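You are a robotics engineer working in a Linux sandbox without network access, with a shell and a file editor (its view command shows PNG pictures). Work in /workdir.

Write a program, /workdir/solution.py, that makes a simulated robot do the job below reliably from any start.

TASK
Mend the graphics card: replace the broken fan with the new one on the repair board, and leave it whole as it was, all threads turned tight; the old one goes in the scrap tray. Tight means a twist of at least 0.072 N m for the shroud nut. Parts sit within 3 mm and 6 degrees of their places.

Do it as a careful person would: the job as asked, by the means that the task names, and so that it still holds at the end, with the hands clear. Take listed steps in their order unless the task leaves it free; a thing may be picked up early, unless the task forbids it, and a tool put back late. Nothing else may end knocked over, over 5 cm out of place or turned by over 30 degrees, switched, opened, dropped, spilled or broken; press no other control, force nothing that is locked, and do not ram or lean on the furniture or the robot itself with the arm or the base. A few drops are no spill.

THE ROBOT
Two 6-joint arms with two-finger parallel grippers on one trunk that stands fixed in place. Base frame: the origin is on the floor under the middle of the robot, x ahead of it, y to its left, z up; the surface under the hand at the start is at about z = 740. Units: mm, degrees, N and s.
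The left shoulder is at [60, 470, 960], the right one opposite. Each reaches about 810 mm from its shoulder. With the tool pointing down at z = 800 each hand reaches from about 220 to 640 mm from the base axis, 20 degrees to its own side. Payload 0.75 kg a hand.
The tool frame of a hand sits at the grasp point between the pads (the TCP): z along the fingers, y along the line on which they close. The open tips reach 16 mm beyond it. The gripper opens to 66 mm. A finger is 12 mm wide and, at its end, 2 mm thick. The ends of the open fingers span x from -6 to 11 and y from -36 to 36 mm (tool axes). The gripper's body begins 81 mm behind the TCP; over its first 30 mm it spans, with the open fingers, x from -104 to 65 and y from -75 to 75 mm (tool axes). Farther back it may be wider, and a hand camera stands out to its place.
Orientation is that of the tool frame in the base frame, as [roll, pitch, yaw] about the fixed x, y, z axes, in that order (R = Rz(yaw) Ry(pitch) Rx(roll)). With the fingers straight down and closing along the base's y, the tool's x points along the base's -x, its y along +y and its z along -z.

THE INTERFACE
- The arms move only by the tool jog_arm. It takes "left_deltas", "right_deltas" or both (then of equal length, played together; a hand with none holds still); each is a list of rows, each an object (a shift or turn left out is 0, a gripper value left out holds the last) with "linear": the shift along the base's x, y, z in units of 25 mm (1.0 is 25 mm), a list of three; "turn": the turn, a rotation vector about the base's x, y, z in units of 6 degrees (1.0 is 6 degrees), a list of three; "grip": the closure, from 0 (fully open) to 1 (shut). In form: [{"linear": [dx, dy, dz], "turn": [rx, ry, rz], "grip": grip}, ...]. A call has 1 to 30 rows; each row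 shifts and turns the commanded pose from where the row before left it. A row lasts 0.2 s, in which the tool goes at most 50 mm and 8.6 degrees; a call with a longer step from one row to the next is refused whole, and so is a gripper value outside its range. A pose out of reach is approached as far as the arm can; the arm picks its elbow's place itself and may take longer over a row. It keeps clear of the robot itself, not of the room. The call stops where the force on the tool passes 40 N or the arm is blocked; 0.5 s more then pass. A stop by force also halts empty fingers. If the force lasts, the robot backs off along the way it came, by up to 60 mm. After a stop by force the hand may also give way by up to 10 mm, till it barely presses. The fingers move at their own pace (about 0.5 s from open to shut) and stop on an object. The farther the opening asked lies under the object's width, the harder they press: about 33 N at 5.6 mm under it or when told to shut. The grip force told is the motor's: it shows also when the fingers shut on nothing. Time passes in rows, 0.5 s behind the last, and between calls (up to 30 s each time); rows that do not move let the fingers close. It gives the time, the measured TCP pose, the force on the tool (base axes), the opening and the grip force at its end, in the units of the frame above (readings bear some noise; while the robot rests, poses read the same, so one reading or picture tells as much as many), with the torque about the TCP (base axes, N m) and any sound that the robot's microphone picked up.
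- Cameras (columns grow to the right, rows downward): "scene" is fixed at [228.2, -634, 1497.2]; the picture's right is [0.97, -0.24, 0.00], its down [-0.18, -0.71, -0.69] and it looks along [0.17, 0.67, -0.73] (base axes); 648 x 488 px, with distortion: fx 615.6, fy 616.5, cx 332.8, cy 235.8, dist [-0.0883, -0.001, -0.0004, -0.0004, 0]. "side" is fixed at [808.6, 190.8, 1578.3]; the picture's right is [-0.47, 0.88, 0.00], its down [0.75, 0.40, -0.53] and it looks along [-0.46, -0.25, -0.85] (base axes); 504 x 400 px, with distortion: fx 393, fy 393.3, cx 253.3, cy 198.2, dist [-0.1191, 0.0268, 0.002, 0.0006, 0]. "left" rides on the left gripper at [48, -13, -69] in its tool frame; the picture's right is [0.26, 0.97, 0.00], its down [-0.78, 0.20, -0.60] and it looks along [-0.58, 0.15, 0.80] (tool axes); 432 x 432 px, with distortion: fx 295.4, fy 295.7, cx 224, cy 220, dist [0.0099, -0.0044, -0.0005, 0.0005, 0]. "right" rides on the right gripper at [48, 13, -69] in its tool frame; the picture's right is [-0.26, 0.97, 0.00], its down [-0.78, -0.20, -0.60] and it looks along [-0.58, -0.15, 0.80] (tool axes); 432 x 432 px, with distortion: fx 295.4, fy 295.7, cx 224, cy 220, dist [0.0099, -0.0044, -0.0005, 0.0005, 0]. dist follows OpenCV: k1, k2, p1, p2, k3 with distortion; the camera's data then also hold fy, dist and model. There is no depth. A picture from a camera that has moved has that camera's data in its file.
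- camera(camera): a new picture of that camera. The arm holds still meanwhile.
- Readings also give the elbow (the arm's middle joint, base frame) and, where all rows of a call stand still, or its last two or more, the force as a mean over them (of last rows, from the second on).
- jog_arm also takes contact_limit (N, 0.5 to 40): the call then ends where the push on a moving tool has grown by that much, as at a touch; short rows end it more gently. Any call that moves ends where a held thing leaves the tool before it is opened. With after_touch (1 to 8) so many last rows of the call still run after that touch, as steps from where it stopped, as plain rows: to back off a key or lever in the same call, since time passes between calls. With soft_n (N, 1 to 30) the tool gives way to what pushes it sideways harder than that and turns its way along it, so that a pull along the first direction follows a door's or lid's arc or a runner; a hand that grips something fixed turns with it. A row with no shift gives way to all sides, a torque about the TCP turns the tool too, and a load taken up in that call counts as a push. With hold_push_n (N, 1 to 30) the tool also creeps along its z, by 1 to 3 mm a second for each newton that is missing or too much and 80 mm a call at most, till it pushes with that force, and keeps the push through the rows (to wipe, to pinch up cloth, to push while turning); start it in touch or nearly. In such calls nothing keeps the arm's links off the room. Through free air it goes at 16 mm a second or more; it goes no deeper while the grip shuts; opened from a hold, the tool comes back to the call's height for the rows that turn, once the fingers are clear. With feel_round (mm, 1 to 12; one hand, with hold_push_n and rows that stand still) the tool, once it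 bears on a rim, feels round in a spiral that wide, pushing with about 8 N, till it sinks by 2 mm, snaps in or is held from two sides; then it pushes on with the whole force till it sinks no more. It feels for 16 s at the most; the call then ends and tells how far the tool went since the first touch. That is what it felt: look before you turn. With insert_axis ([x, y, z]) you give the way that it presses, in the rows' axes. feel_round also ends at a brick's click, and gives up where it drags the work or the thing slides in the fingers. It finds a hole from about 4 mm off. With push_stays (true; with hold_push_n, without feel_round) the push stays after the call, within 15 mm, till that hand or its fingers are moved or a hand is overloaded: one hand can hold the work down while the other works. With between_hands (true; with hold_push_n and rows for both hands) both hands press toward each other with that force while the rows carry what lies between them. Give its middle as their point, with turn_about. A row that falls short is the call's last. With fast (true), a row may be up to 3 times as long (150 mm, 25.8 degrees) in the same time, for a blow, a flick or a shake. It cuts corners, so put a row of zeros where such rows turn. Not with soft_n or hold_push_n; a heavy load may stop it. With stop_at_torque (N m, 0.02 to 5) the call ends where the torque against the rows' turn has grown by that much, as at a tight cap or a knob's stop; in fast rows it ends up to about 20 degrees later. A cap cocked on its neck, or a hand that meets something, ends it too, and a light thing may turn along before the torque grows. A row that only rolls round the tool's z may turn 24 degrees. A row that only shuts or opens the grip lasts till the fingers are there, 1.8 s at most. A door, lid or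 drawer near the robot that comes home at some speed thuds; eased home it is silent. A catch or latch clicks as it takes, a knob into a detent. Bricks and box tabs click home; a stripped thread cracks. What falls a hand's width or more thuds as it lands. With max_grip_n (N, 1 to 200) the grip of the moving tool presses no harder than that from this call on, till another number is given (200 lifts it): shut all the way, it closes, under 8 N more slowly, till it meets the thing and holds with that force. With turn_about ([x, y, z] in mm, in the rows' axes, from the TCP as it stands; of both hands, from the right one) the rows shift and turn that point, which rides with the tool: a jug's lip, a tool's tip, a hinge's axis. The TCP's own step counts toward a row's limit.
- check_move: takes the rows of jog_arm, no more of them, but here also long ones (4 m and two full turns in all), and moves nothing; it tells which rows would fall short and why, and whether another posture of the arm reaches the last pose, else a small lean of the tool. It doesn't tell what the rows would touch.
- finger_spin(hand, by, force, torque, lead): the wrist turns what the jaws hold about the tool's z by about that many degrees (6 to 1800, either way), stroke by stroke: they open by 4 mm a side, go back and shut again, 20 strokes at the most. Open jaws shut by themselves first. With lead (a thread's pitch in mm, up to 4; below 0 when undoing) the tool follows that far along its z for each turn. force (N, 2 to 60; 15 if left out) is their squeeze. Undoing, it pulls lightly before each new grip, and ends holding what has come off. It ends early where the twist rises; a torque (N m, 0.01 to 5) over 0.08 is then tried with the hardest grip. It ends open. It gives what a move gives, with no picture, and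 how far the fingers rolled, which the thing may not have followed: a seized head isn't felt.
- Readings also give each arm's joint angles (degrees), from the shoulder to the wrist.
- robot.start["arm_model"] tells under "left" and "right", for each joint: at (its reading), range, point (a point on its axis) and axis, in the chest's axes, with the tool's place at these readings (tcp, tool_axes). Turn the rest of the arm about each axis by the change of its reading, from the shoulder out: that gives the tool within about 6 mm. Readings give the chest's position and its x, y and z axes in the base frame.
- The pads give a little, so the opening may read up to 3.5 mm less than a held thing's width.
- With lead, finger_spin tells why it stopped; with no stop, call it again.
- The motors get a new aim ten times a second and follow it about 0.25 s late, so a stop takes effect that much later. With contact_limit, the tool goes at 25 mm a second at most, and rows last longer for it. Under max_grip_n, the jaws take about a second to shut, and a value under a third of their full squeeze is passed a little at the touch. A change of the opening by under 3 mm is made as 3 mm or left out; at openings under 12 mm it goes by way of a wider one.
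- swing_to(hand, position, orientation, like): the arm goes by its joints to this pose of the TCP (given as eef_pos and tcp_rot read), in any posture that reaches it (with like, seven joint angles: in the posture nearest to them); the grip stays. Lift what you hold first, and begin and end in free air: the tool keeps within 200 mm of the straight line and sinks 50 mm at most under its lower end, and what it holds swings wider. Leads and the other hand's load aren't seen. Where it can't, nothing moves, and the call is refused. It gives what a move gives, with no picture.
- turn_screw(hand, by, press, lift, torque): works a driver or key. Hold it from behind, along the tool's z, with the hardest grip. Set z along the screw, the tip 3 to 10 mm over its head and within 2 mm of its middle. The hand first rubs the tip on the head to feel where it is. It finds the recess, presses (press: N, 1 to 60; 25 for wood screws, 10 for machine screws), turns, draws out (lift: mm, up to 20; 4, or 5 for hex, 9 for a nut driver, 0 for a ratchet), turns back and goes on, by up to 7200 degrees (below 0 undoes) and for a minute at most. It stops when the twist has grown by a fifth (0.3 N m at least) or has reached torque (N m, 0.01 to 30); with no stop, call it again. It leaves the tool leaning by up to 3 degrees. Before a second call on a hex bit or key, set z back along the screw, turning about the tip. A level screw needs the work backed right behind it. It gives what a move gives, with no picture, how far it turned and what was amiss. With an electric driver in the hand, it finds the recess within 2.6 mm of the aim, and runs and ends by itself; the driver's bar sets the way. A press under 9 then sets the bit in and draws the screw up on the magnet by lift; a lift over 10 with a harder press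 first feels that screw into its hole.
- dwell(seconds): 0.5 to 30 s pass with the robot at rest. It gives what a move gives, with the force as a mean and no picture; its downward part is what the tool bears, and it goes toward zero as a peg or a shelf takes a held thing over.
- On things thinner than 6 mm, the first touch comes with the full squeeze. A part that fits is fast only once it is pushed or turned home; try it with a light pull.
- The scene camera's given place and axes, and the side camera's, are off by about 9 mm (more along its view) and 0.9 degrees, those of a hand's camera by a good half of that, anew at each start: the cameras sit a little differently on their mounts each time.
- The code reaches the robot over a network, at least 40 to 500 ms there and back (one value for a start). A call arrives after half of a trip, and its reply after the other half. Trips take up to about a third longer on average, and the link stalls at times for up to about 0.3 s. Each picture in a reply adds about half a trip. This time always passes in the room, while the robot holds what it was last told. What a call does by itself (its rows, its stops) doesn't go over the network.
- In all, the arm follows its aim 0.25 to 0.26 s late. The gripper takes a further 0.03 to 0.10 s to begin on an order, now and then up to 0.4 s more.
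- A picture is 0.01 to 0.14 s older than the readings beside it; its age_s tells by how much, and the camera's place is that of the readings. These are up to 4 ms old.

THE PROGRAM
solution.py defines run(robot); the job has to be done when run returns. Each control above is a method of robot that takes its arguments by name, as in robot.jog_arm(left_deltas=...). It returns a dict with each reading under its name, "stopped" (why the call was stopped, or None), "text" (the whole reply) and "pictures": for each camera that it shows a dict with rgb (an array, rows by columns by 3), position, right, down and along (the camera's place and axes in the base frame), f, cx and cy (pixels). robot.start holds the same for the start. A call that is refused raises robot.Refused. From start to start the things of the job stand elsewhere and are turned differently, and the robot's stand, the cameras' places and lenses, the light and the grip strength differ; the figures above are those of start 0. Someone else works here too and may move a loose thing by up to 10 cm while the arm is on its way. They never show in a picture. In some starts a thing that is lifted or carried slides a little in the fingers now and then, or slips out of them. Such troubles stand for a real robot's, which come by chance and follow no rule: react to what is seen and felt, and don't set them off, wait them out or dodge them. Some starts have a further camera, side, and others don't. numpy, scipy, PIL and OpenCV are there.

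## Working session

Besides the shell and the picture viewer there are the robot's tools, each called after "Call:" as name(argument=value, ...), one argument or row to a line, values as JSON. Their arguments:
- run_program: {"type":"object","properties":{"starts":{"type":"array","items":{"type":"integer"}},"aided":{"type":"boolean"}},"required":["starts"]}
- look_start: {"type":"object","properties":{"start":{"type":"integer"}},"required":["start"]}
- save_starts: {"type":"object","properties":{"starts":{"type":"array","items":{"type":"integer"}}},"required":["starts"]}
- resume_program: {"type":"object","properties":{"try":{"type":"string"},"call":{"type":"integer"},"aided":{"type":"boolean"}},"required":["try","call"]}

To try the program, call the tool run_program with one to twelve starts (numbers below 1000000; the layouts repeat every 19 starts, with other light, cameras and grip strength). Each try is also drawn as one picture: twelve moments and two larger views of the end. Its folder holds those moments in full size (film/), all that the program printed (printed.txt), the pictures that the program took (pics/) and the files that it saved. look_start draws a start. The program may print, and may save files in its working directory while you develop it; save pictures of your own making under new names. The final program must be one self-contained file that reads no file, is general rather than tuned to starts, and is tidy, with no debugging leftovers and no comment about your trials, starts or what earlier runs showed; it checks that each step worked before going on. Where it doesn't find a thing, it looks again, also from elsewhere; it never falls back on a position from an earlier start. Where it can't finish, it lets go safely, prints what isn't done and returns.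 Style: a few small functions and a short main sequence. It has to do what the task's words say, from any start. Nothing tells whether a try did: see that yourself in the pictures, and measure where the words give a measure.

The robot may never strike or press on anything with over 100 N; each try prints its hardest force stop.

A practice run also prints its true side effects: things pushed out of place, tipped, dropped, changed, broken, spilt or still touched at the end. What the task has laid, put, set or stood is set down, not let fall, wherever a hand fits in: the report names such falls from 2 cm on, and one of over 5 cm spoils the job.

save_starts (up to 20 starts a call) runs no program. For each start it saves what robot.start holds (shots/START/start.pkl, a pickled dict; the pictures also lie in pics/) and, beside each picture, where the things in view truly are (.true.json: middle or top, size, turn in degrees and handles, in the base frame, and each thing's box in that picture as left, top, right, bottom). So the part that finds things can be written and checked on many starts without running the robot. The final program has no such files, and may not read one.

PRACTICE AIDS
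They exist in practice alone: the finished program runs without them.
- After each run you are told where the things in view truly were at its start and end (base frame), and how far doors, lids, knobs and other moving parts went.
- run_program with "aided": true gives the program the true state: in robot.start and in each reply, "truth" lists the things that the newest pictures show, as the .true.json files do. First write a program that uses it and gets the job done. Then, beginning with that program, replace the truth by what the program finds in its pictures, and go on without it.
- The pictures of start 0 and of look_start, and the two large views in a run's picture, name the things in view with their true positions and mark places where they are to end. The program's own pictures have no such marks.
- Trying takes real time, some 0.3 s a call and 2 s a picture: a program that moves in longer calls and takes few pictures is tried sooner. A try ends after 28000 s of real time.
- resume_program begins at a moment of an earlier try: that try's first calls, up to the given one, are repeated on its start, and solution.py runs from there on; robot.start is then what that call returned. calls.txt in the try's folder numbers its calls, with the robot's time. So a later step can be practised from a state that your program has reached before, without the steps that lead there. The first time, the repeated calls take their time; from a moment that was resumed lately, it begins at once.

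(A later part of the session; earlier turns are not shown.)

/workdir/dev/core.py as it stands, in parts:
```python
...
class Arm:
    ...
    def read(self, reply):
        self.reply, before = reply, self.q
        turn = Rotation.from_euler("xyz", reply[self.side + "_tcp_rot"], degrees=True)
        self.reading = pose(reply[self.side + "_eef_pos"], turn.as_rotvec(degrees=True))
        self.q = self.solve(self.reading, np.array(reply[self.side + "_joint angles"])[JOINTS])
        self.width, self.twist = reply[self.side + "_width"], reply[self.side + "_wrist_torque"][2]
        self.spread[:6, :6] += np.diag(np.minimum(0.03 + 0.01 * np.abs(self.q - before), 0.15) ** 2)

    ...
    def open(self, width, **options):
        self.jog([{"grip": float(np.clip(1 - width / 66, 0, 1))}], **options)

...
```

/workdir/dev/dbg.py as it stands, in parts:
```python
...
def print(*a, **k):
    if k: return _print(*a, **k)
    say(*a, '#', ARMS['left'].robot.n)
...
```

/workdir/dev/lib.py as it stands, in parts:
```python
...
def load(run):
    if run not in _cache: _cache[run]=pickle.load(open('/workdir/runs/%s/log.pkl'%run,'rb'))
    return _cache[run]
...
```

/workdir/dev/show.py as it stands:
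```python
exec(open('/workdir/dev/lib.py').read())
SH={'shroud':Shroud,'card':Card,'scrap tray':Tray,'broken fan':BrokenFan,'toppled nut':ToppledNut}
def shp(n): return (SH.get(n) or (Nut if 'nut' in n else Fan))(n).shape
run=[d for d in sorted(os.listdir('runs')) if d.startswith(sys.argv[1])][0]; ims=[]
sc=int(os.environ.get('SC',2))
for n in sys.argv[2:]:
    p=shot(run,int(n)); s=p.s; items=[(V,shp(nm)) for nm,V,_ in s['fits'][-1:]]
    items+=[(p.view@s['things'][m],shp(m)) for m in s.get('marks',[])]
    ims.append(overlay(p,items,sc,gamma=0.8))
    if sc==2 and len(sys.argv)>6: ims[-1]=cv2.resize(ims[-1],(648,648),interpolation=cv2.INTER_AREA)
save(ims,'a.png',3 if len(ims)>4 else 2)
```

```bash
cd /workdir; cat > dev/t41.py <<'EOF'
import pickle,glob,sys,numpy as np
np.set_printoptions(precision=1,suppress=True,linewidth=200)
for f in sorted(glob.glob('/workdir/runs/%s*/res.pkl'%sys.argv[1])):
    print(f.split('/')[-2])
    for kind,name,rep,*r in pickle.load(open(f,'rb')):
        if kind=='A':
            g,c=r
            print('  A',name[:1],rep,'#',c['n'],'gauge z',g['z'],'t',g['tilt'],g['held'][:3],'| centre z',c['z'],'t',c['tilt'],c['held'][:3],'sank %.1f'%(g['rz']-c['rz']),'w',c['w'],'grasp',c['grasp'],'F',c['F'])
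        else:
            c=r[0]; print('  B',name[:1],rep,'#',c['n'],'z',c['z'],'t',c['tilt'],c['held'][:3],'w',c['w'],'grasp',c['grasp'],[t.split(':')[-1] for t in c['text']],(c['stopped'] or '')[28:70],'%.0fs'%c['t'])
EOF
python3 dev/t41.py 034
```

```text
034_start100
  A r 0 # 259 gauge z 806.0 t 2 [  4.  -69.2  47.7] | centre z 806.0 t 2 [  0.2 -68.3  47.1] sank 0.2 w 14.3 grasp [ 4.3  0.  23.7] F [-1.6, -2.3, 5.6]
  A r 1 # 273 gauge z 806.0 t 2 [  4.6 -68.7  47.6] | centre z 806.0 t 2 [  0.  -68.1  47.1] sank 0.4 w 14.3 grasp [ 4.5  0.1 23.5] F [1.2, -0.6, 8.9]
  A r 2 # 294 gauge z 809.0 t 2 [  3.8 -70.3  50.4] | centre z 809.0 t 2 [ -0.1 -69.   50.2] sank -0.4 w 14.3 grasp [ 8.7  0.1 22.4] F [-0.4, -1.6, 13.5]
034_start11
  A r 0 # 254 gauge z 806.0 t 2 [  4.2 -68.9  47.1] | centre z 803.0 t 0 [ -0.5 -68.7  43.9] sank 2.8 w 14.4 grasp [ 3.9 -0.  24.7] F [0.5, 1.8, 3.2]
  A r 1 # 273 gauge z 806.0 t 2 [  4.3 -68.6  47.2] | centre z 804.0 t 5 [ -0.4 -68.3  44.5] sank 2.7 w 14.4 grasp [ 3.8 -0.3 24.6] F [-1.9, -1.4, 8.4]
  A r 2 # 286 gauge z 806.0 t 2 [  4.  -68.3  47.3] | centre z 803.0 t 0 [  0.  -68.4  44. ] sank 2.7 w 14.4 grasp [ 4.3 -0.  24.5] F [0.6, 0.7, 5.0]
  A l 0 # 342 gauge z 806.0 t 1 [ 4.4 68.1 47.2] | centre z 803.0 t 0 [ 0.7 69.3 43.8] sank 3.3 w 14.4 grasp [ 3.5  0.3 21.7] F [0.5, -2.3, 5.6]
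  A l 1 # 356 gauge z 807.0 t 1 [ 4.3 68.6 47. ] | centre z 803.0 t 0 [ 0.7 69.1 44.4] sank 3.0 w 14.4 grasp [ 4.4  0.2 21.2] F [0.4, -0.6, 2.9]
  A l 2 # 372 gauge z 807.0 t 2 [ 3.3 68.4 47.4] | centre z 803.0 t 0 [ 0.8 69.7 44.8] sank 3.0 w 14.4 grasp [ 4.9  0.1 20.8] F [0.3, 0.8, 3.6]
  B l 0 # 414 z 803.0 t 0 [-0.  67.3 41.9] w 14.4 grasp [ 2.8  0.4 21.4] [' [-3.9, 2.6, -6.1]'] : it sank and bears again, or is held from 12s
  B l 1 # 422 z 799.0 t 0 [ 7.4 56.4 38.6] w 14.4 grasp [ 3.2  0.3 20.5] [' [0.9, -6.6, -7.1]'] : it sank and bears again, or is held from 14s
  B l 2 # 429 z 802.0 t 41 [-0.4 77.  36.6] w 12.2 grasp [ 3.2  0.3 20.5] [' [-2.7, 7.6, -8.7]'] : it sank and bears again, or is held from 6s
  B l 0 # 524 z 798.0 t 5 [12.1 67.2 37.1] w 14.4 grasp [ 3.   0.3 22.7] [' [8.0, -0.6, -9.5]'] : it sank and bears again, or is held from 15s
  B l 1 # 531 z 806.0 t 16 [ 2.  71.2 38.8] w 12.2 grasp [ 2.4  0.5 22.1] [' [-3.6, 8.1, -6.9]'] : it sank and bears again, or is held from 11s
  B l 2 # 539 z 806.0 t 12 [ 4.5 60.4 34.6] w 11.8 grasp [ 2.4  0.5 22.1] [' [0.7, -3.9, -5.0]']  19s
  B r 0 # 588 z 803.0 t 30 [  2.7 -78.9  38.3] w 14.4 grasp [ 3.1 -0.2 25. ] [' [-1.6, -11.1, -8.0]'] ): it sank and bears again, or is held fro 16s
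  B r 1 # 595 z 801.0 t 42 [  4.5 -66.9  33.7] w 13.3 grasp [ 3.1 -0.2 25. ] [' [-0.6, -1.3, -2.4]']  18s
  B r 2 # 608 z 804.0 t 57 [  3.1 -64.7  33.8] w 12.5 grasp [ 3.1 -0.2 25. ] [' [-2.5, -0.9, -7.3]'] ): it sank and bears again, or is held fro 6s
034_start110
  A r 0 # 262 gauge z 806.0 t 2 [  4.6 -68.3  48. ] | centre z 803.0 t 0 [ -0.5 -68.8  44.7] sank 3.1 w 14.5 grasp [ 5.3 -0.  23.1] F [1.5, 2.3, 8.2]
  A r 1 # 280 gauge z 807.0 t 2 [  4.3 -68.5  48.1] | centre z 803.0 t 0 [ -0.6 -69.1  44.9] sank 2.9 w 14.5 grasp [ 6.2 -0.1 22.9] F [0.3, 1.0, 7.8]
  A r 2 # 296 gauge z 806.0 t 1 [  4.8 -67.5  48.1] | centre z 803.0 t 0 [ -0.5 -69.   45. ] sank 2.9 w 14.5 grasp [ 7.1  0.  22.6] F [0.9, 2.0, 5.7]
  A l 0 # 348 gauge z 806.0 t 2 [ 3.6 69.5 48.1] | centre z 803.0 t 0 [ 0.7 70.  45. ] sank 3.0 w 14.5 grasp [ 4.3  0.  21.7] F [1.5, -0.1, 12.6]
  A l 1 # 366 gauge z 807.0 t 1 [ 4.8 68.1 48.2] | centre z 806.0 t 2 [-1.5 69.7 48.1] sank 0.1 w 14.5 grasp [ 5.1 -0.1 21.7] F [-4.0, 5.8, 11.0]
  A l 2 # 390 gauge z 809.0 t 2 [ 4.8 68.7 50.9] | centre z 808.0 t 2 [ 0.1 72.3 50.1] sank 1.1 w 14.5 grasp [10.3 -0.8 17.1] F [-11.1, 12.7, 14.8]
034_start114
  A r 0 # 263 gauge z 807.0 t 2 [  4.3 -69.   48.4] | centre z 803.0 t 0 [ -0.5 -69.7  45.3] sank 3.1 w 14.4 grasp [ 3.6 -0.1 22.7] F [-5.2, -3.7, 5.4]
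  A r 1 # 279 gauge z 807.0 t 1 [  5.1 -68.1  48.5] | centre z 807.0 t 2 [  0.8 -68.   48.3] sank 0.2 w 14.4 grasp [ 4.3 -0.  22.5] F [-1.2, -1.8, 7.3]
  A r 2 # 296 gauge z 807.0 t 2 [  5.  -66.9  48.4] | centre z 803.0 t 0 [ -0.7 -69.9  45.3] sank 3.1 w 14.4 grasp [ 4.7 -0.1 22.3] F [-3.7, -3.4, 5.6]
  A l 0 # 348 gauge z 807.0 t 1 [ 4.2 68.8 47.2] | centre z 803.0 t 0 [ 0.9 68.2 43.8] sank 3.1 w 14.4 grasp [ 4.2 -0.1 23.2] F [6.3, -5.7, 7.4]
  A l 1 # 364 gauge z 806.0 t 2 [ 4.7 69.5 48.4] | centre z 806.0 t 1 [-0.8 69.  48.9] sank 0.2 w 14.4 grasp [ 5.4 -0.1 21.1] F [-2.2, 3.4, 12.2]
  A l 2 # 376 gauge z 807.0 t 2 [ 5.8 68.  48.8] | centre z 804.0 t 5 [ 0.5 68.5 45.9] sank 2.7 w 14.4 grasp [ 4.9 -0.4 21.2] F [-4.4, 6.0, 6.4]
  B l 0 # 419 z 801.0 t 2 [ 9.2 66.9 42.6] w 14.4 grasp [ 4.6 -0.1 23.1] [' [4.2, -0.8, -6.0]'] : it sank and bears again, or is held from 6s
  B l 1 # 425 z 799.0 t 4 [15.3 67.8 39.2] w 14.4 grasp [ 4.1 -0.  23.5] [' [10.6, 3.2, -8.9]'] : it sank and bears again, or is held from 13s
  B l 2 # 430 z 799.0 t 1 [13.2 65.3 38.6] w 14.4 grasp [ 4.2  0.5 23.7] [' [7.5, 0.6, -7.8]'] : it sank and bears again, or is held from 10s
  B r 0 # 477 z 799.0 t 1 [ 12.2 -58.5  39. ] w 14.4 grasp [ 3.9 -0.4 23.7] [' [5.3, 6.6, -2.7]']  19s
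  B r 1 # 490 z 799.0 t 1 [  8.7 -58.1  37.8] w 14.4 grasp [ 3.9 -0.4 23.7] [' [-0.1, 4.6, -4.0]']  19s
034_start115
  A r 0 # 267 gauge z 806.0 t 2 [  3.4 -69.2  48.1] | centre z 803.0 t 0 [ -0.6 -69.   45.2] sank 3.0 w 14.4 grasp [ 4.6 -0.1 21.3] F [2.5, 1.9, 8.6]
  A r 1 # 283 gauge z 807.0 t 2 [  4.2 -68.9  48.6] | centre z 803.0 t 0 [ -0.6 -69.3  45.6] sank 3.1 w 14.4 grasp [ 5.6  0.  20.8] F [0.9, -0.3, 8.1]
  A r 2 # 302 gauge z 807.0 t 1 [  5.6 -69.   49.2] | centre z 803.0 t 0 [ -0.8 -69.5  45.8] sank 3.2 w 14.4 grasp [ 6.3  0.2 20.5] F [-0.3, -0.7, 8.3]
  A l 0 # 362 gauge z 807.0 t 2 [ 4.5 68.4 48. ] | centre z 803.0 t 0 [-0.3 69.5 44.7] sank 2.7 w 14.4 grasp [ 4.3  0.3 22.3] F [-0.4, 1.0, 6.6]
  A l 1 # 375 gauge z 807.0 t 1 [ 4.7 68.7 48. ] | centre z 803.0 t 0 [ 0.1 69.3 44.8] sank 2.9 w 14.1 grasp [ 5.4  0.2 22.1] F [2.1, -3.1, 6.0]
  A l 2 # 386 gauge z 807.0 t 1 [ 3.1 68.9 48.4] | centre z 804.0 t 0 [-0.2 69.5 45.2] sank 2.9 w 14.1 grasp [ 6.4 -0.1 21.5] F [-1.2, 1.8, 6.2]
  B l 0 # 426 z 799.0 t 1 [11.7 63.2 41.2] w 14.4 grasp [ 4.2 -0.1 22. ] [' [5.2, -2.3, -7.9]'] : it sank and bears again, or is held from 8s
  B l 1 # 436 z 803.0 t 0 [ 0.9 68.2 44.2] w 14.4 grasp [ 4.8  0.  21.8] [' [-3.7, 0.9, -4.2]']  18s
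  B l 0 # 497 z 799.0 t 0 [11.  59.5 40. ] w 14.4 grasp [ 3.8  0.1 23.4] [' [3.6, -2.8, -3.2]']  19s
  B l 1 # 510 z 803.0 t 0 [ 0.3 69.8 43.1] w 14.4 grasp [ 5.3  0.2 23.4] [' [-4.1, 3.7, -4.5]']  18s
  B l 2 # 519 z 799.0 t 1 [ 7.8 58.9 39. ] w 14.4 grasp [ 5.7  0.3 23. ] [' [1.9, -4.7, -1.0]']  19s
034_start116
  A r 0 # 270 gauge z 806.0 t 2 [  5.2 -68.   46.8] | centre z 806.0 t 3 [ -1.1 -70.1  46.7] sank 0.1 w 14.3 grasp [ 4.4 -0.  23.3] F [-2.0, -2.1, 12.8]
  A r 1 # 288 gauge z 806.0 t 2 [  3.8 -69.7  46.7] | centre z 806.0 t 3 [ -0.7 -69.5  46.6] sank 0.2 w 14.3 grasp [ 4.5 -0.1 23.1] F [-0.7, -2.6, 15.3]
  A r 2 # 312 gauge z 809.0 t 2 [  1.6 -72.   49.7] | centre z 809.0 t 2 [  1.4 -68.7  48.6] sank 0.2 w 14.3 grasp [ 8.3 -0.1 21.9] F [-5.2, -4.6, 19.7]
034_start117
  A r 0 # 266 gauge z 806.0 t 2 [  4.  -69.2  48.3] | centre z 803.0 t 0 [  0.2 -69.4  45. ] sank 2.8 w 14.2 grasp [ 4.1 -0.1 24.9] F [0.7, 1.5, 6.1]
  A r 1 # 283 gauge z 806.0 t 1 [  4.1 -68.9  48.4] | centre z 803.0 t 0 [ -0.1 -69.3  44.9] sank 2.8 w 14.2 grasp [ 4.8  0.2 24.8] F [-2.5, -0.9, 6.3]
  A r 2 # 300 gauge z 807.0 t 1 [  5.4 -67.9  48.6] | centre z 807.0 t 2 [  1.5 -67.1  48.6] sank -0.2 w 14.2 grasp [ 5.7  0.2 24.4] F [0.2, 1.1, 11.0]
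  A l 0 # 411 gauge z 806.0 t 2 [ 4.5 69.  46.5] | centre z 803.0 t 0 [-0.4 68.8 43.8] sank 2.6 w 14.2 grasp [ 5.3  0.2 23.7] F [0.4, -2.1, 3.4]
  A l 1 # 428 gauge z 807.0 t 2 [ 4.6 68.4 47.6] | centre z 803.0 t 0 [-0.5 69.2 44.6] sank 3.2 w 14.2 grasp [ 6.6  0.2 22.7] F [3.2, -2.7, 6.2]
  A l 2 # 448 gauge z 807.0 t 2 [ 4.4 68.7 48.2] | centre z 807.0 t 2 [ 0.7 67.9 48.6] sank -0.2 w 14.2 grasp [ 6.9  0.  22.2] F [-2.2, 3.3, 8.2]
  B l 0 # 494 z 799.0 t 1 [10.6 61.6 39.7] w 14.2 grasp [ 4.   0.1 22.4] [' [4.4, -4.0, -7.8]'] : it sank and bears again, or is held from 11s
  B l 1 # 502 z 799.0 t 3 [12.1 65.6 39.4] w 14.2 grasp [ 4.1  0.1 22.4] [' [6.8, -0.4, -7.8]'] : it sank and bears again, or is held from 14s
  B l 2 # 508 z 799.0 t 3 [11.7 64.6 39.9] w 14.2 grasp [ 4.2  0.1 22.3] [' [6.2, -1.9, -7.6]'] : it sank and bears again, or is held from 11s
  B r 0 # 554 z 799.0 t 1 [ -1.9 -55.6  40.4] w 14.2 grasp [ 3.2 -0.2 21.6] [' [-4.9, 13.8, -7.4]'] ): it sank and bears again, or is held fro 14s
  B r 1 # 564 z 799.0 t 1 [ -0.3 -57.   40.5] w 14.2 grasp [ 3.3 -0.1 21.7] [' [-3.6, 11.6, -7.7]'] ): it sank and bears again, or is held fro 10s
  B r 2 # 571 z 799.0 t 3 [  2.9 -55.3  40.6] w 14.2 grasp [ 3.3 -0.1 21.7] [' [-6.4, 11.2, -3.9]']  19s
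034_start118
  A r 0 # 276 gauge z 807.0 t 0 [  3.7 -69.3  49. ] | centre z 806.0 t 2 [  1.6 -70.   47.7] sank 0.6 w 14.4 grasp [ 5.4  0.5 23.9] F [0.1, -0.3, 9.5]
  A r 1 # 292 gauge z 807.0 t 1 [  5.  -68.5  49.2] | centre z 803.0 t 0 [  0.6 -68.8  45.5] sank 3.4 w 14.4 grasp [ 6.4  0.3 23.2] F [-5.2, 6.5, 5.8]
  A r 2 # 311 gauge z 807.0 t 1 [  4.4 -68.6  49.4] | centre z 803.0 t 0 [  0.3 -69.1  45.5] sank 2.6 w 14.4 grasp [ 6.8  0.3 22.8] F [3.1, -2.7, 10.7]
```

```bash
cd /workdir; for s in 116 100; do echo "=== $s"; sed -n '/STEP 4/,$p' runs/034_start$s/log.txt | grep -v "^RES" | cut -c1-230 | head -70; done
```

```text
=== 116
STEP 4 A right nut # 237 t 389.4 cpu 31
  choose right nut 16 ('right', 0, 0, 0, 'cramped', np.int64(0))
  choose right nut 32 ('right', 0, 0, 0, 'cramped', np.int64(0))
  locate right # 240 True 147 1.00 1 jump [-0.43  0.5   0.17  0.01  0.07  0.06]
  refit right nut # 240 0.71 by [-0.04 -0.19 -0.47 -0.03  0.05  0.  ] at [  -0.02 -125.04   -3.06] [(345, -1, 758, -107, 0), (342, -254, 758, -106, 0)]
  locate right # 242 True 135 1.00 1 jump [-0.07 -1.16 -0.46  0.01  0.03 -0.14]
  refit right nut # 242 0.70 by [-0.15  0.2   0.51  0.03  0.08 -0.  ] at [  -0.17 -124.85   -2.55] [(345, -1, 758, -107, 0), (342, -254, 758, -106, 0)]
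  locate right # 246 True 55 0.98 1 jump [ 0.42  0.02  0.57  0.07 -0.09 -0.01]
  refit right nut # 246 0.69 by [ 0.02 -0.04  0.66 -0.02  0.05 -0.  ] at [  -0.16 -124.89   -1.89] [(345, -1, 758, -107, 0), (342, -254, 758, -106, 0)]
  held  right nut # 248 0.58 by [ 0.19  0.23  0.28 -0.1   0.17 -0.  ] [(345, -1, 758, -107, 0), (343, -254, 758, -106, 0)]
  held  right nut # 251 0.56 by [-0.16  0.25  0.73  1.33 -0.05 -0.  ] [(345, -1, 758, -107, 0), (345, -253, 792, -106, 1)]
  locate right # 251 True 91 1.00 1 jump [-0.12  0.47 -0.18 -0.07  0.07  0.09]
  held  right nut # 256 0.64 by [-0.02 -1.61 -0.17 -3.97  0.34 -0.02] [(345, -1, 758, -107, 0), (343, -200, 820, -106, 2)]
  locate right # 256 True 67 1.00 1 jump [ 0.12  0.75 -0.57  0.02  0.02  0.06]
  held  right nut # 258 0.51 by [ 0.12  0.02  0.09  0.13 -0.05 -0.  ] [(345, -1, 758, -107, 0), (347, -198, 813, -106, 2)]
  locate right # 258 True 69 1.00 1 jump [-0.3  -0.07  0.01  0.04 -0.01 -0.11]
pressed right # 261 load [  5.12 -68.28  46.62   0.     0.03   0.02] roll -47.0 w 14.3 z 818.9 F [1.2, 0.0, 13.3] 0.0 [(345, -1, 758, -107, 0), (348, -197, 806, -106, 2)]
  held  right nut # 262 0.51 by [-0.07 -0.01 -0.24 -0.63  0.23 -0.  ] [(345, -1, 758, -107, 0), (348, -197, 806, -106, 2)]
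  locate right # 262 True 68 1.00 1 jump [ 0.12  0.3   0.45  0.04 -0.04  0.  ]
  held  right nut # 265 0.59 by [-0.16 -0.16  0.03 -0.75  0.23 -0.  ] [(345, -1, 758, -107, 0), (344, -199, 813, -106, 2)]
  locate right # 265 True 66 0.99 1 jump [ 0.24 -0.11 -0.59 -0.08  0.06  0.05]
pressed right # 269 load [ -1.16 -70.01  46.12  -0.11  -0.21  -0.14] roll -47.2 w 14.3 z 818.8 F [-2.0, -2.1, 12.8] -0.05 [(345, -1, 758, -107, 0), (341, -200, 806, -106, 3)]
  held  right nut # 270 0.65 by [ 0.11  0.09  0.17  0.34 -0.23 -0.  ] [(345, -1, 758, -107, 0), (341, -200, 806, -106, 3)]
  locate right # 270 True 62 0.98 1 jump [-0.06 -0.17  0.42  0.06 -0.06 -0.09]
  held  right nut # 272 0.51 by [ 0.1  -0.04  0.1   0.05 -0.22 -0.  ] [(345, -1, 758, -107, 0), (346, -199, 811, -106, 2)]
  locate right # 272 True 66 0.99 1 jump [-0.09 -0.17 -0.14 -0.05  0.02  0.02]
pressed right # 278 load [  3.72 -70.22  46.35  -0.01  -0.19  -0.09] roll -48.0 w 14.3 z 818.5 F [-4.4, -4.3, 14.1] 0.04 [(345, -1, 758, -107, 0), (346, -199, 806, -106, 2)]
  held  right nut # 279 0.59 by [ 0.02  0.07 -0.02 -0.06  0.13 -0.  ] [(345, -1, 758, -107, 0), (346, -199, 806, -106, 2)]
  locate right # 279 True 65 0.98 1 jump [ 0.03  0.46  0.4   0.05 -0.05  0.04]
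  held  right nut # 282 0.65 by [-0.11 -0.13  0.01 -0.38  0.09 -0.  ] [(345, -1, 758, -107, 0), (342, -198, 813, -106, 2)]
  locate right # 282 True 64 0.98 1 jump [ 0.01 -0.48 -0.51 -0.07  0.05 -0.02]
pressed right # 287 load [ -0.66 -69.85  45.99   0.04  -0.08  -0.46] roll -47.6 w 14.3 z 818.3 F [-0.7, -2.6, 15.3] 0.02 [(345, -1, 758, -107, 0), (342, -199, 806, -106, 3)]
  held  right nut # 288 0.65 by [ 0.04  0.07  0.13  0.13 -0.   -0.  ] [(345, -1, 758, -107, 0), (342, -199, 806, -106, 3)]
  locate right # 288 True 63 0.98 1 jump [-0.06  0.3   0.48  0.05 -0.05 -0.01]
  held  right nut # 290 0.63 by [ 0.09 -0.87  0.13 -4.48  0.01 -0.  ] [(345, -1, 758, -107, 0), (346, -198, 812, -106, 3)]
  locate right # 290 False 24 0.36 7 jump [0. 0. 0. 0. 0. 0.]
pressed right # 295 load [  3.98 -69.28  49.61   0.14  -0.27  -0.3 ] roll -53.9 w 14.3 z 821.6 F [-4.5, -4.5, 20.4] 0.07 [(345, -1, 758, -107, 0), (347, -199, 809, -106, 2)]
  held  right nut # 296 0.62 by [-0.08 -0.83 -0.   -4.31 -0.04  0.  ] [(345, -1, 758, -107, 0), (347, -199, 809, -106, 2)]
  locate right # 296 True 37 0.57 7 jump [-2.3  -1.92  0.06 -0.    0.09 -0.32]
  held  right nut # 299 0.60 by [-0.   -1.3   0.06 -5.71  0.14 -0.01] [(345, -1, 758, -107, 0), (345, -199, 813, -106, 3)]
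  locate right # 299 False 30 0.45 7 jump [0. 0. 0. 0. 0. 0.]
  go right [ -0.49 -69.1   75.09] (0.5, 2) calls 11 miss [ 1.03 -0.21  0.6   0.15 -0.12  0.04] # 310
pressed right # 311 load [ -0.98 -68.96  48.89   0.36  -0.07   0.21] roll -73.5 w 14.3 z 821.4 F [-5.2, -4.6, 19.7] 0.1 [(345, -1, 758, -107, 0), (344, -198, 809, -106, 2)]
  held  right nut # 312 0.62 by [-0.06 -1.05  0.17 -5.24  0.26 -0.02] [(345, -1, 758, -107, 0), (344, -198, 809, -106, 2)]
  locate right # 312 True 39 0.60 7 jump [ 2.39  1.32 -0.41 -0.06 -0.14  0.31]
  spot right nut [   0. -125.]
  held  right nut # 315 0.51 by [-0.27  0.33  0.41 -3.75  0.1  -0.01] [(345, -1, 758, -107, 0), (341, -199, 822, -106, 7)]
  locate right # 315 False 22 0.31 7 jump [0. 0. 0. 0. 0. 0.]
  held  right nut # 321 0.13 by [ 0.3  -0.08  0.06  0.37  0.13  0.  ] [(345, -1, 758, -107, 0), (344, -261, 797, -112, 24)]
  locate right # 321 False 6 0.08 7 jump [0. 0. 0. 0. 0. 0.]
  # 322 jog_arm {} ['stopped in row 4 (right hand): the force on the tool passed its limit at 57 N (the readings are from after the stop); the commanded pose is now the measured one']
  HELD [  -0.27 -128.03   31.85] (2, 8) [ -1.25   2.24 -19.7 ]
the right arm was held up # 322
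  spot right nut [   0. -125.]
  held  right nut # 324 0.19 by [-0.06 -0.1   0.28 -1.47  0.02 -0.  ] [(345, -1, 758, -107, 0), (344, -259, 802, -111, 23)]
  locate right # 324 False 10 0.14 7 jump [0. 0. 0. 0. 0. 0.]
  held  right nut # 327 0.29 by [ 0.2   0.06  0.51 -1.11  0.11 -0.  ] [(345, -1, 758, -107, 0), (344, -259, 802, -111, 22)]
  locate right # 327 False 11 0.15 7 jump [0. 0. 0. 0. 0. 0.]
  # 328 jog_arm {} ['stopped in row 5 (right hand): the force on the tool passed its limit at 59 N (the readings are from after the stop); the commanded pose is now the measured one']
  HELD [  -0.28 -128.03   31.85] (2, 8) [ -1.31   3.59 -19.91]
the right arm was held up # 328
  spot right nut [   0. -125.]
  held  right nut # 330 0.24 by [-0.18  0.01  0.35 -1.54  0.02 -0.  ] [(345, -1, 758, -107, 0), (343, -261, 802, -111, 22)]
  locate right # 330 False 11 0.15 7 jump [0. 0. 0. 0. 0. 0.]
  held  right nut # 332 0.21 by [ 0.03 -0.02  0.4  -1.45  0.02 -0.  ] [(345, -1, 758, -107, 0), (344, -262, 799, -112, 22)]
  locate right # 332 False 3 0.04 7 jump [0. 0. 0. 0. 0. 0.]
  # 333 jog_arm {} ['stopped in row 4 (right hand): the force on the tool passed its limit at 48 N (the readings are from after the stop); the commanded pose is now the measured one']
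  HELD [  -0.32 -128.02   31.85] (2, 8) [ -0.96   4.03 -20.43]
the right arm was held up # 333
  spot right nut [   0. -125.]
=== 100
STEP 4 A right nut # 223 t 344.9 cpu 22
  choose right nut 16 ('right', 0, 0, 0, 'cramped', np.int64(0))
  choose right nut 32 ('right', 0, 0, 0, 'cramped', np.int64(0))
  locate right # 226 True 123 1.00 1 jump [-0.38  0.77  0.32  0.05  0.03  0.05]
  refit right nut # 226 0.70 by [-0.01  0.21 -1.03 -0.08  0.05  0.  ] at [   0.18 -123.91   -2.02] [(392, 148, 758, 176, 0), (394, -102, 758, -105, 0)]
  locate right # 228 True 91 1.00 1 jump [ 0.29 -0.97 -0.11 -0.01  0.05 -0.12]
  refit right nut # 228 0.70 by [-0.17 -0.09  0.29  0.05  0.01 -0.  ] at [   0.01 -123.99   -1.73] [(392, 148, 758, 176, 0), (394, -102, 758, -105, 0)]
  locate right # 232 True 38 0.97 1 jump [ 0.15 -0.35 -0.32  0.   -0.01 -0.04]
  refit right nut # 232 0.70 by [ 0.01 -0.07  0.36  0.16 -0.05 -0.  ] at [   0.02 -124.05   -1.37] [(392, 148, 758, 176, 0), (394, -102, 758, -105, 0)]
  held  right nut # 234 0.58 by [ 0.31 -0.11  0.14  0.53  0.13  0.  ] [(392, 148, 758, 176, 0), (394, -102, 758, -105, 0)]
  held  right nut # 237 0.46 by [-0.27  0.31  0.72  1.38 -0.1  -0.  ] [(392, 148, 758, 176, 0), (395, -101, 793, -105, 1)]
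  locate right # 237 True 86 1.00 1 jump [-0.21  0.84 -0.04 -0.02  0.03  0.1 ]
  held  right nut # 242 0.69 by [ 0.13 -1.19 -0.08 -2.79  0.26 -0.01] [(392, 148, 758, 176, 0), (392, -48, 819, -105, 1)]
  locate right # 242 True 65 0.98 1 jump [-0.01  0.89 -0.39  0.06 -0.03  0.09]
  held  right nut # 244 0.54 by [ 0.06 -0.   -0.02 -0.07 -0.11  0.  ] [(392, 148, 758, 176, 0), (397, -48, 811, -105, 2)]
  locate right # 244 True 68 0.99 1 jump [-0.29 -0.15 -0.02 -0.    0.01 -0.02]
pressed right # 250 load [  3.95 -69.11  47.32   0.17   0.     0.14] roll -40.4 w 14.3 z 820.1 F [-2.8, -2.4, 8.4] 0.0 [(392, 148, 758, 176, 0), (397, -48, 806, -105, 2)]
  held  right nut # 251 0.46 by [-0.03  0.07  0.01 -0.02  0.12 -0.  ] [(392, 148, 758, 176, 0), (397, -48, 806, -105, 2)]
  locate right # 251 True 66 0.99 1 jump [ 0.04 -0.14  0.42  0.03 -0.03 -0.05]
  held  right nut # 253 0.50 by [-0.15 -0.09 -0.06 -0.33  0.2  -0.  ] [(392, 148, 758, 176, 0), (394, -48, 812, -105, 2)]
  locate right # 253 True 65 0.98 1 jump [-0.14  0.06 -0.47 -0.06  0.04  0.05]
pressed right # 258 load [ -0.13 -68.28  46.95   0.19  -0.07  -0.09] roll -39.8 w 14.3 z 819.9 F [-1.6, -2.3, 5.6] 0.0 [(392, 148, 758, 176, 0), (394, -47, 806, -105, 2)]
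  held  right nut # 259 0.54 by [-0.08  0.03 -0.03 -0.04  0.13 -0.  ] [(392, 148, 758, 176, 0), (394, -47, 806, -105, 2)]
  locate right # 259 True 64 0.98 1 jump [ 0.38 -0.1   0.19  0.04 -0.04 -0.07]
  held  right nut # 262 0.45 by [0.07 0.02 0.03 0.1  0.04 0.  ] [(392, 148, 758, 176, 0), (397, -47, 811, -105, 2)]
  locate right # 262 True 68 1.00 1 jump [-0.14 -0.03 -0.19 -0.04  0.02  0.01]
pressed right # 265 load [  4.66 -68.81  47.13   0.17  -0.11  -0.05] roll -40.1 w 14.3 z 820.1 F [-1.1, -0.1, 10.1] -0.02 [(392, 148, 758, 176, 0), (398, -48, 806, -105, 2)]
  held  right nut # 266 0.42 by [-0.03  0.04  0.01 -0.04  0.09 -0.  ] [(392, 148, 758, 176, 0), (398, -48, 806, -105, 2)]
  locate right # 266 True 67 0.99 1 jump [-0.09  0.07  0.49  0.03 -0.03 -0.01]
  held  right nut # 269 0.65 by [-0.07 -0.18  0.22 -0.21  0.2  -0.  ] [(392, 148, 758, 176, 0), (392, -49, 810, -105, 2)]
  locate right # 269 True 64 0.98 1 jump [-0.22 -0.15 -0.6  -0.06  0.06  0.02]
pressed right # 272 load [ -0.21 -68.43  46.8    0.19  -0.09  -0.06] roll -39.6 w 14.3 z 819.7 F [1.2, -0.6, 8.9] -0.01 [(392, 148, 758, 176, 0), (394, -47, 806, -105, 2)]
  held  right nut # 273 0.55 by [-0.05  0.   -0.04 -0.03  0.05 -0.  ] [(392, 148, 758, 176, 0), (394, -47, 806, -105, 2)]
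  locate right # 273 True 64 0.98 1 jump [ 0.24  0.35  0.31  0.05 -0.04  0.03]
  held  right nut # 277 0.64 by [ 0.05 -1.14 -0.   -4.86  0.13 -0.01] [(392, 148, 758, 176, 0), (398, -48, 812, -105, 3)]
  locate right # 277 False 18 0.26 7 jump [0. 0. 0. 0. 0. 0.]
pressed right # 281 load [  3.8  -69.27  50.19   0.21  -0.06  -0.03] roll -42.8 w 14.3 z 823.4 F [-7.3, -9.7, 13.3] 0.0 [(392, 148, 758, 176, 0), (398, -49, 809, -105, 2)]
  held  right nut # 282 0.68 by [ 0.01 -1.    0.21 -3.88  0.02 -0.  ] [(393, 148, 758, 176, 0), (398, -49, 809, -105, 2)]
  locate right # 282 False 23 0.33 7 jump [0. 0. 0. 0. 0. 0.]
  held  right nut # 285 0.65 by [-0.02 -1.19  0.31 -4.32 -0.2   0.01] [(393, 148, 758, 176, 0), (393, -49, 812, -106, 3)]
  locate right # 285 True 34 0.51 7 jump [ 0.51 -0.43 -1.25 -0.12  0.03  0.04]
pressed right # 293 load [  0.71 -68.5   49.15   0.51  -0.04  -0.19] roll -49.5 w 14.3 z 823.8 F [-0.4, -1.6, 13.5] 0.0 [(393, 148, 758, 176, 0), (394, -48, 809, -106, 2)]
  held  right nut # 294 0.59 by [-0.06 -1.07 -0.04 -4.45  0.31 -0.02] [(393, 148, 758, 176, 0), (394, -48, 809, -106, 2)]
  locate right # 294 True 37 0.55 7 jump [-0.74  0.46  1.12  0.14  0.   -0.07]
  spot right nut [   0. -125.]
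  held  right nut # 299 0.38 by [ 0.1   0.64  0.45 -1.69 -0.07  0.  ] [(393, 148, 758, 176, 0), (393, -47, 821, -106, 6)]
  locate right # 299 False 20 0.25 7 jump [0. 0. 0. 0. 0. 0.]
  HELD [  -0.73 -107.66   62.57] (4, 25) [ -4.22  -3.38 -11.03] [ -4.12  -3.39 -10.82] [ -4.12  -3.38 -10.61] [ -3.82  -3.18 -10.21]
the right arm was held up # 305
  spot right nut [   0. -125.]
  HELD [   3.52 -104.     62.57] (3, 6) [ -2.3   -2.74 -10.22] [-2.39 -3.   -9.72] [-2.49 -3.19 -9.53] [-2.49 -3.18 -9.34]
the right arm was held up # 309
  spot right nut [   0. -125.]
  HELD [   6.21 -100.39   62.57] (3, 6) [-1.91 -1.03 -9.04] [-2.42 -1.5  -8.93] [-2.42 -1.61 -8.3 ] [-2.63 -1.79 -8.21]
the right arm was held up # 313
  spot right nut [   0. -125.]
  held  right nut # 315 0.38 by [-0.01  0.61  0.99 -0.71 -0.07  0.  ] [(393, 148, 758, 176, 0), (402, -77, 818, -106, 9)]
  locate right # 315 False 15 0.24 7 jump [0. 0. 0. 0. 0. 0.]
  go right [  -0.33 -126.28   55.57] (3, 25) calls 9 miss [-4.46  3.37 -0.83  0.19  0.28  0.4 ] # 327
  held  right nut # 328 0.23 by [ 0.15  1.69  1.77 -0.56  0.02 -0.  ] [(393, 148, 758, 176, 0), (400, -111, 796, -109, 26)]
  locate right # 328 False 2 0.03 7 jump [0. 0. 0. 0. 0. 0.]
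  # 329 jog_arm {} ['stopped in row 5 (right hand): the force on the tool passed its limit at 49 N (the readings are from after the stop); the commanded pose is now the measured one']
  HELD [  -0.33 -126.28   31.57] (2, 8) [ -4.95   2.23 -19.15]
the right arm was held up # 329
  spot right nut [   0. -125.]
  held  right nut # 331 0.24 by [ 0.1   0.22 -0.02  1.58 -0.05 -0.  ] [(393, 148, 758, 176, 0), (401, -110, 801, -108, 25)]
  locate right # 331 False 5 0.07 7 jump [0. 0. 0. 0. 0. 0.]
  held  right nut # 335 0.06 by [ 0.06  0.27  0.42 -0.58  0.06 -0.  ] [(393, 148, 758, 176, 0), (397, -110, 803, -108, 19)]
  locate right # 335 False 11 0.14 7 jump [0. 0. 0. 0. 0. 0.]
  # 336 jog_arm {} ['stopped in row 5 (right hand): the force on the tool passed its limit at 54 N (the readings are from after the stop); the commanded pose is now the measured one']
```

```bash
cd /workdir; cat > dev/t42.py <<'EOF'
exec(open('/workdir/dev/lib.py').read())
run,a,b=sys.argv[1],int(sys.argv[2]),int(sys.argv[3])
LOG,STATE=load(run); S={s['n']:s for s in STATE}
np.set_printoptions(precision=1)
last=np.zeros(3)
for n in range(a,b+1):
    name,k,r=LOG[n]
    if name=='camera': side=k['camera']
    else: side='left' if 'left_deltas' in k or k.get('hand')=='left' else 'right'
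    if name!='camera':
        p=np.array(r.get(side+'_eef_pos',[0,0,0]))
        rows=k.get(side+'_deltas',[]); lin=sum((np.array(x.get('linear',[0,0,0]))*25 for x in rows),np.zeros(3)); tn=sum((np.array(x.get('turn',[0,0,0]))*6 for x in rows),np.zeros(3))
        print(n,side[0],len(rows),lin,tn,'->',p,r[side+'_tcp_rot'],'F',r[side+'_ft_force'],r[side+'_wrist_torque'],'w',r[side+'_width'],[l for l in r['text'].split('\n') if 'sound' in l or 'hear' in l])
        last=p; continue
    nuts=[t for t in r['truth'] if t['name']=='shroud nut' and 'centre' in t]
    t=min(nuts,key=lambda t:norm(np.array(t['centre'])-last)) if nuts else {}
    print(n,'   PIC nut',t.get('centre'),t.get('tilt'),t.get('yaw'),[(u['name'][:5],u['centre'],u['tilt'],u['yaw']) for u in r['truth'] if u['name'] in('fan shroud','graphics card') and 'centre' in u])
EOF
python3 dev/t42.py 034_start100 252 283; python3 dev/t42.py 034_start118 305 320;  python3 dev/t42.py 034_start116 283 297
```

```text
252 r 3 [-3.5  3.4 27.2] [ 1.2 -1.1  0.1] -> [392.3 -38.7 826.2] [-178.6, 2.1, -87.8] F [8.1, 10.5, -3.9] [0.18, -0.1, -0.01] w 14.3 []
253    PIC nut [394.0, -48.0, 812.0] 2 -105.0 [('fan s', [393.0, 22.0, 783.0], 0, -90.0), ('graph', [389.0, 23.0, 777.0], 0, -90.0)]
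254 r 2 [ 0.2  0.5 -4.8] [ 0.2 -0.3 -0. ] -> [391.9 -39.1 823.2] [-178.3, 2.0, -87.8] F [8.7, 10.8, -3.6] [-0.11, 0.19, 0.0] w 14.3 []
255 r 2 [2.9 3.7 7.9] [ 1.1 -0.4 -0.1] -> [393.  -36.6 825.5] [-178.1, 2.5, -87.9] F [1.2, 2.0, -4.3] [0.09, -0.15, 0.02] w 14.3 []
256 r 3 [-2.  -4.6 -4.5] [-0.9  0.4  0.1] -> [391.4 -38.4 824.8] [-178.3, 2.3, -87.9] F [5.8, 7.5, -3.4] [0.08, -0.05, -0.01] w 14.3 []
257 r 2 [  0.2  -0.4 -13.8] [-1.   0.7 -0. ] -> [392.1 -38.7 824.5] [-178.0, 2.2, -87.8] F [-7.0, -7.8, 0.7] [0.18, -0.05, -0.01] w 14.3 []
258 r 7 [ -0.7  -0.1 -10.1] [ 0.1  0.3 -0.1] -> [391.9 -37.7 819.9] [-178.2, 2.4, -87.9] F [-1.6, -2.3, 5.6] [-0.31, 0.11, 0.0] w 14.3 []
259    PIC nut [394.0, -47.0, 806.0] 2 -105.0 [('fan s', [393.0, 22.0, 783.0], 0, -90.0), ('graph', [389.0, 23.0, 777.0], 0, -90.0)]
260 r 3 [ 6.2  1.5 21.5] [ 0.6 -1.   0.2] -> [396.3 -36.8 828.6] [-177.9, 2.3, -87.8] F [-3.6, -5.0, -1.3] [0.16, -0.09, -0.04] w 14.3 []
261 r 2 [-2.9 -2.6 -8.9] [-0.5  0.8 -0.1] -> [394.8 -38.  824.9] [-178.1, 2.3, -87.7] F [3.1, 4.2, 1.5] [-0.19, 0.07, 0.01] w 14.3 []
262    PIC nut [397.0, -47.0, 811.0] 2 -105.0 [('fan s', [393.0, 22.0, 783.0], 0, -90.0), ('graph', [389.0, 23.0, 777.0], 0, -90.0)]
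263 r 2 [ 1.9  0.2 -3. ] [-0.4 -0.1 -0.1] -> [395.1 -38.4 823.7] [-178.4, 2.0, -87.7] F [-7.3, -9.3, 0.5] [0.16, -0.16, 0.03] w 14.3 []
264 r 2 [ 0.1  2.3 14.9] [ 1.2 -1.   0.1] -> [395.7 -38.2 824.5] [-178.2, 2.2, -87.7] F [10.0, 11.1, -3.7] [-0.15, 0.13, 0.0] w 14.3 []
265 r 7 [ -2.9  -2.5 -25.3] [-1.4  1.1  0.1] -> [396.4 -38.1 820.1] [-178.0, 2.3, -87.8] F [-1.1, -0.1, 10.1] [-0.26, 0.17, -0.02] w 14.3 []
266    PIC nut [398.0, -48.0, 806.0] 2 -105.0 [('fan s', [393.0, 22.0, 782.0], 0, -90.0), ('graph', [389.0, 23.0, 777.0], 0, -90.0)]
267 r 3 [-2.4  2.5 26.7] [ 1.3 -1.  -0. ] -> [392.2 -37.1 826.4] [-177.9, 2.4, -87.8] F [7.4, 10.5, -4.6] [0.24, -0.05, -0.02] w 14.3 []
268 r 2 [ 0.6 -3.3 -8.3] [-0.8  0.6 -0. ] -> [390.9 -38.8 824.4] [-178.2, 2.0, -87.8] F [3.4, 5.2, -1.9] [0.1, -0.03, -0.03] w 14.3 []
269    PIC nut [392.0, -49.0, 810.0] 2 -105.0 [('fan s', [393.0, 22.0, 783.0], 0, -90.0), ('graph', [389.0, 23.0, 777.0], 0, -90.0)]
270 r 2 [2.  2.7 7. ] [ 1.2 -1.  -0. ] -> [391.3 -38.3 824.4] [-178.1, 2.1, -87.8] F [4.2, 6.0, -3.7] [-0.11, 0.16, -0.03] w 14.3 []
271 r 2 [0.2 0.2 0. ] [ 0.2 -0.1 -0. ] -> [391.9 -37.7 824.8] [-177.8, 2.6, -87.8] F [9.1, 10.8, -3.6] [-0.08, 0.15, -0.03] w 14.3 []
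272 r 7 [ -3.3  -2.4 -25.7] [-1.5  1.1  0.1] -> [391.8 -37.6 819.7] [-177.7, 2.6, -87.8] F [1.2, -0.6, 8.9] [-0.29, 0.25, -0.01] w 14.3 []
273    PIC nut [394.0, -47.0, 806.0] 2 -105.0 [('fan s', [393.0, 22.0, 783.0], 0, -90.0), ('graph', [389.0, 23.0, 777.0], 0, -90.0)]
274 r 3 [ 6.7  1.2 19. ] [ 0.7 -0.5 -0.1] -> [391.4 -37.2 822.4] [-178.2, 2.2, -87.4] F [-3.0, -2.6, -2.4] [0.13, -0.09, -0.01] w 14.3 []
275 r 3 [ 3.3  1.  12.1] [ 1.  -0.8 -0.4] -> [394.1 -38.8 824.7] [-178.0, 2.1, -87.5] F [-0.5, 1.5, -7.4] [0.14, -0.03, 0.0] w 14.3 []
276 r 2 [1.1 1.5 0.8] [ 0.5 -0.2 -0.2] -> [396.1 -38.2 825.8] [-177.9, 2.3, -88.1] F [2.4, 4.5, -4.6] [-0.18, 0.26, 0.0] w 14.3 []
277    PIC nut [398.0, -48.0, 812.0] 3 -105.0 [('fan s', [396.0, 19.0, 788.0], 3, -88.0), ('graph', [392.0, 20.0, 782.0], 3, -88.0)]
278 r 2 [-2.2 -3.1 -4.4] [4.4 0.2 0.5] -> [396.5 -39.8 824. ] [-177.5, 6.7, -87.8] F [8.0, 11.5, -4.5] [-0.24, 0.09, 0.09] w 14.3 []
279 r 2 [-0.4  0.   0.3] [0.2 0.  0.1] -> [396.5 -39.9 824. ] [-177.4, 7.2, -87.7] F [5.8, 8.5, -5.3] [-0.07, -0.05, 0.01] w 14.3 []
280 r 2 [-2.5  2.8  0.2] [-0.2  0.1  0.3] -> [396.  -40.1 824.1] [-177.6, 7.2, -87.7] F [2.3, 2.5, -6.3] [0.07, -0.27, 0.06] w 14.3 []
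281 r 6 [ -2.7  -4.1 -27.1] [-1.6  0.9  0.1] -> [395.6 -39.9 823.4] [-177.4, 7.4, -87.7] F [-7.3, -9.7, 13.3] [-0.27, 0.18, 0.0] w 14.3 []
282    PIC nut [398.0, -49.0, 809.0] 2 -105.0 [('fan s', [396.0, 19.0, 786.0], 2, -88.0), ('graph', [392.0, 20.0, 781.0], 2, -88.0)]
283 r 3 [ 0.8  0.7 29.4] [ 5.6 -1.  -0.2] -> [392.1 -41.7 825.3] [-177.3, 10.9, -87.8] F [8.4, 11.1, -6.0] [-0.28, 0.09, 0.04] w 14.3 []
305    PIC nut [392.0, 196.0, 758.0] 0 166.0 [('fan s', [393.0, 73.0, 783.0], 0, -90.0), ('graph', [389.0, 73.0, 777.0], 0, -90.0)]
306 l 3 [  0.8   6.4 -23.3] [1.9 1.2 0.5] -> [393.9   1.8 823.4] [-177.8, 9.8, 91.6] F [0.2, -0.9, 3.6] [0.17, 0.09, -0.03] w 14.4 []
307 l 3 [-0.2 -4.9 12.9] [-0.8 -0.8 -0.3] -> [394.5   0.8 826.6] [-178.1, 9.6, 91.5] F [-5.0, 7.2, -1.8] [-0.18, -0.06, 0.02] w 14.4 []
308 l 3 [-2.   0.1 -0.7] [-0.2  0.3  0. ] -> [393.5   1.2 824.9] [-177.9, 9.7, 91.6] F [7.0, -8.9, -0.6] [0.22, 0.04, -0.08] w 14.4 []
309 l 2 [-0.2  0.2 -6.3] [ 0.6  0.3 -0. ] -> [392.8   0.1 825.1] [-177.8, 9.7, 91.6] F [-7.8, 10.0, 0.9] [-0.08, -0.19, -0.04] w 14.4 []
310 l 7 [  1.2   3.4 -13.3] [0.4 0.2 0.2] -> [392.9   0.5 819.4] [-177.7, 9.6, 91.7] F [3.1, -2.7, 10.7] [0.36, 0.13, -0.04] w 14.4 []
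311    PIC nut [393.0, 3.0, 803.0] 0 -166.0 [('fan s', [393.0, 73.0, 783.0], 0, -90.0), ('graph', [389.0, 73.0, 777.0], 0, -90.0)]
312 l 5 [ 1.8 -3.2 34.7] [-2.6 -1.2 -0. ] -> [393.7   1.6 826.8] [-177.7, 10.2, 91.7] F [11.1, -13.2, -6.6] [-0.05, -0.1, 0.0] w 14.4 []
313 l 3 [-0.9  1.4  8.6] [-0.1  0.1  0. ] -> [392.4   3.2 836.2] [-177.6, 10.5, 91.7] F [11.3, -14.0, -5.9] [-0.08, 0.05, -0.07] w 14.4 []
314    PIC nut [392.0, 6.0, 820.0] 6 -165.0 [('fan s', [393.0, 72.0, 792.0], 6, -90.0), ('graph', [389.0, 73.0, 786.0], 6, -90.0)]
315 l 3 [ 25.4  17.2 -21.3] [ 3.7  0.9 -0.5] -> [399.4   2.4 835.5] [-177.0, 9.0, 89.9] F [-11.6, 6.9, -0.3] [-0.3, -0.13, 0.12] w 14.4 []
316 l 2 [ 4.4  3.5 -0.3] [ 0.3 -0.3  0.2] -> [400.1   2.  834.5] [-177.0, 8.9, 89.5] F [-13.4, 7.3, 1.9] [-0.15, -0.02, 0.14] w 14.4 []
317 l 2 [ 5.4  0.7 20. ] [-1.4 -1.5  0.5] -> [400.4   2.1 834.5] [-177.1, 8.8, 89.3] F [-2.2, -8.2, -5.2] [-0.4, 0.09, 0.07] w 14.4 []
318 l 2 [3.1 3.1 0.1] [ 0.1 -0.2  0.4] -> [400.7   2.5 835.4] [-177.4, 8.9, 89.4] F [5.3, -18.8, -4.6] [-0.09, 0.42, 0.05] w 14.4 []
319 l 2 [-33.8 -24.2 -19.8] [ 1.1  1.9 -3.3] -> [399.6   2.1 834.9] [-177.7, 8.7, 89.3] F [-4.6, 5.6, 0.4] [0.0, 0.17, -0.02] w 14.4 []
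320    PIC nut [400.0, 5.0, 819.0] 6 -167.0 [('fan s', [397.0, 72.0, 792.0], 6, -87.0), ('graph', [393.0, 72.0, 786.0], 6, -87.0)]
283 r 3 [-2.7 -2.8 -0.4] [ 0.4 -0.1 -0. ] -> [ 343.  -196.3  823.3] [-179.7, 5.2, -92.7] F [3.7, 4.7, 0.8] [-0.14, 0.11, 0.05] w 14.3 []
284 r 2 [3.5 4.8 4.4] [ 0.2 -0.6  0.2] -> [ 343.5 -196.1  824.1] [-179.7, 5.2, -92.6] F [-2.9, -2.6, -1.4] [0.13, -0.13, -0.06] w 14.3 []
285 r 2 [-3.9 -2.5 -4.3] [-0.5  0.6 -0.1] -> [ 343.3 -194.8  824. ] [-179.6, 5.3, -92.6] F [3.6, 2.5, 0.9] [-0.07, 0.12, -0.01] w 14.3 []
286 r 2 [-1.5 -1.   1.6] [ 0.  -0.  -0.1] -> [ 342.4 -195.4  823.5] [-179.7, 5.2, -92.6] F [4.8, 3.4, -2.1] [0.1, -0.05, -0.02] w 14.3 []
287 r 7 [ -1.2  -0.6 -14.2] [-0.4  0.5 -0.2] -> [ 341.5 -196.2  818.3] [-179.7, 5.1, -93.3] F [-0.7, -2.6, 15.3] [-0.18, 0.13, 0.02] w 14.3 []
288    PIC nut [342.0, -199.0, 806.0] 3 -106.0 [('fan s', [343.0, -129.0, 782.0], 0, -90.0), ('graph', [339.0, -127.0, 777.0], 0, -90.0)]
289 r 3 [12.2  4.1 24.2] [ 1.2 -1.6  0.2] -> [ 345.  -195.3  824. ] [-180.0, 4.7, -93.1] F [0.9, 1.2, -8.4] [0.03, 0.01, -0.03] w 14.3 []
290    PIC nut [346.0, -198.0, 812.0] 3 -106.0 [('fan s', [345.0, -131.0, 787.0], 3, -89.0), ('graph', [340.0, -130.0, 782.0], 3, -89.0)]
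291 r 2 [-3.6 -4.5 -5.5] [ 4.2  0.3 -0.2] -> [ 346.6 -197.8  822.4] [-179.8, 9.0, -92.8] F [6.7, 5.9, -6.4] [-0.21, 0.13, 0.09] w 14.3 []
292 r 2 [2.5 4.1 3.6] [ 0.5 -0.4  0.1] -> [ 346.1 -197.8  822.5] [-180.0, 9.3, -93.0] F [0.7, 0.0, -7.2] [-0.01, -0.16, 0.01] w 14.3 []
293 r 2 [ 0.1  0.7 -1.6] [-0.4  0.1  0.2] -> [ 346.7 -197.4  822.8] [-179.9, 9.3, -93.0] F [-1.7, -2.0, -7.2] [0.05, -0.1, -0.11] w 14.3 []
294 r 2 [-0.2  1.   1.7] [ 0.3 -0.1 -0. ] -> [ 346.5 -196.9  823.7] [-180.0, 9.2, -93.1] F [-0.9, -1.5, -7.6] [0.06, -0.08, -0.06] w 14.3 []
295 r 7 [ -6.1  -6.3 -22. ] [-1.3  1.6 -0.2] -> [ 346.4 -197.   821.6] [-179.6, 9.5, -93.2] F [-4.5, -4.5, 20.4] [-0.25, 0.21, 0.07] w 14.3 []
296    PIC nut [347.0, -199.0, 809.0] 2 -106.0 [('fan s', [345.0, -132.0, 786.0], 2, -89.0), ('graph', [341.0, -130.0, 781.0], 2, -88.0)]
297 r 2 [ 2.7  1.9 21.2] [ 5.2 -1.5  0.1] -> [ 344.3 -197.1  825.1] [-179.7, 13.3, -92.9] F [7.7, 6.2, -5.9] [-0.25, 0.17, 0.1] w 14.3 []
```

```bash
cd /workdir; SC=2 python3 dev/show.py 034_start100 273 277 282 299
```

```text
(no output)
```

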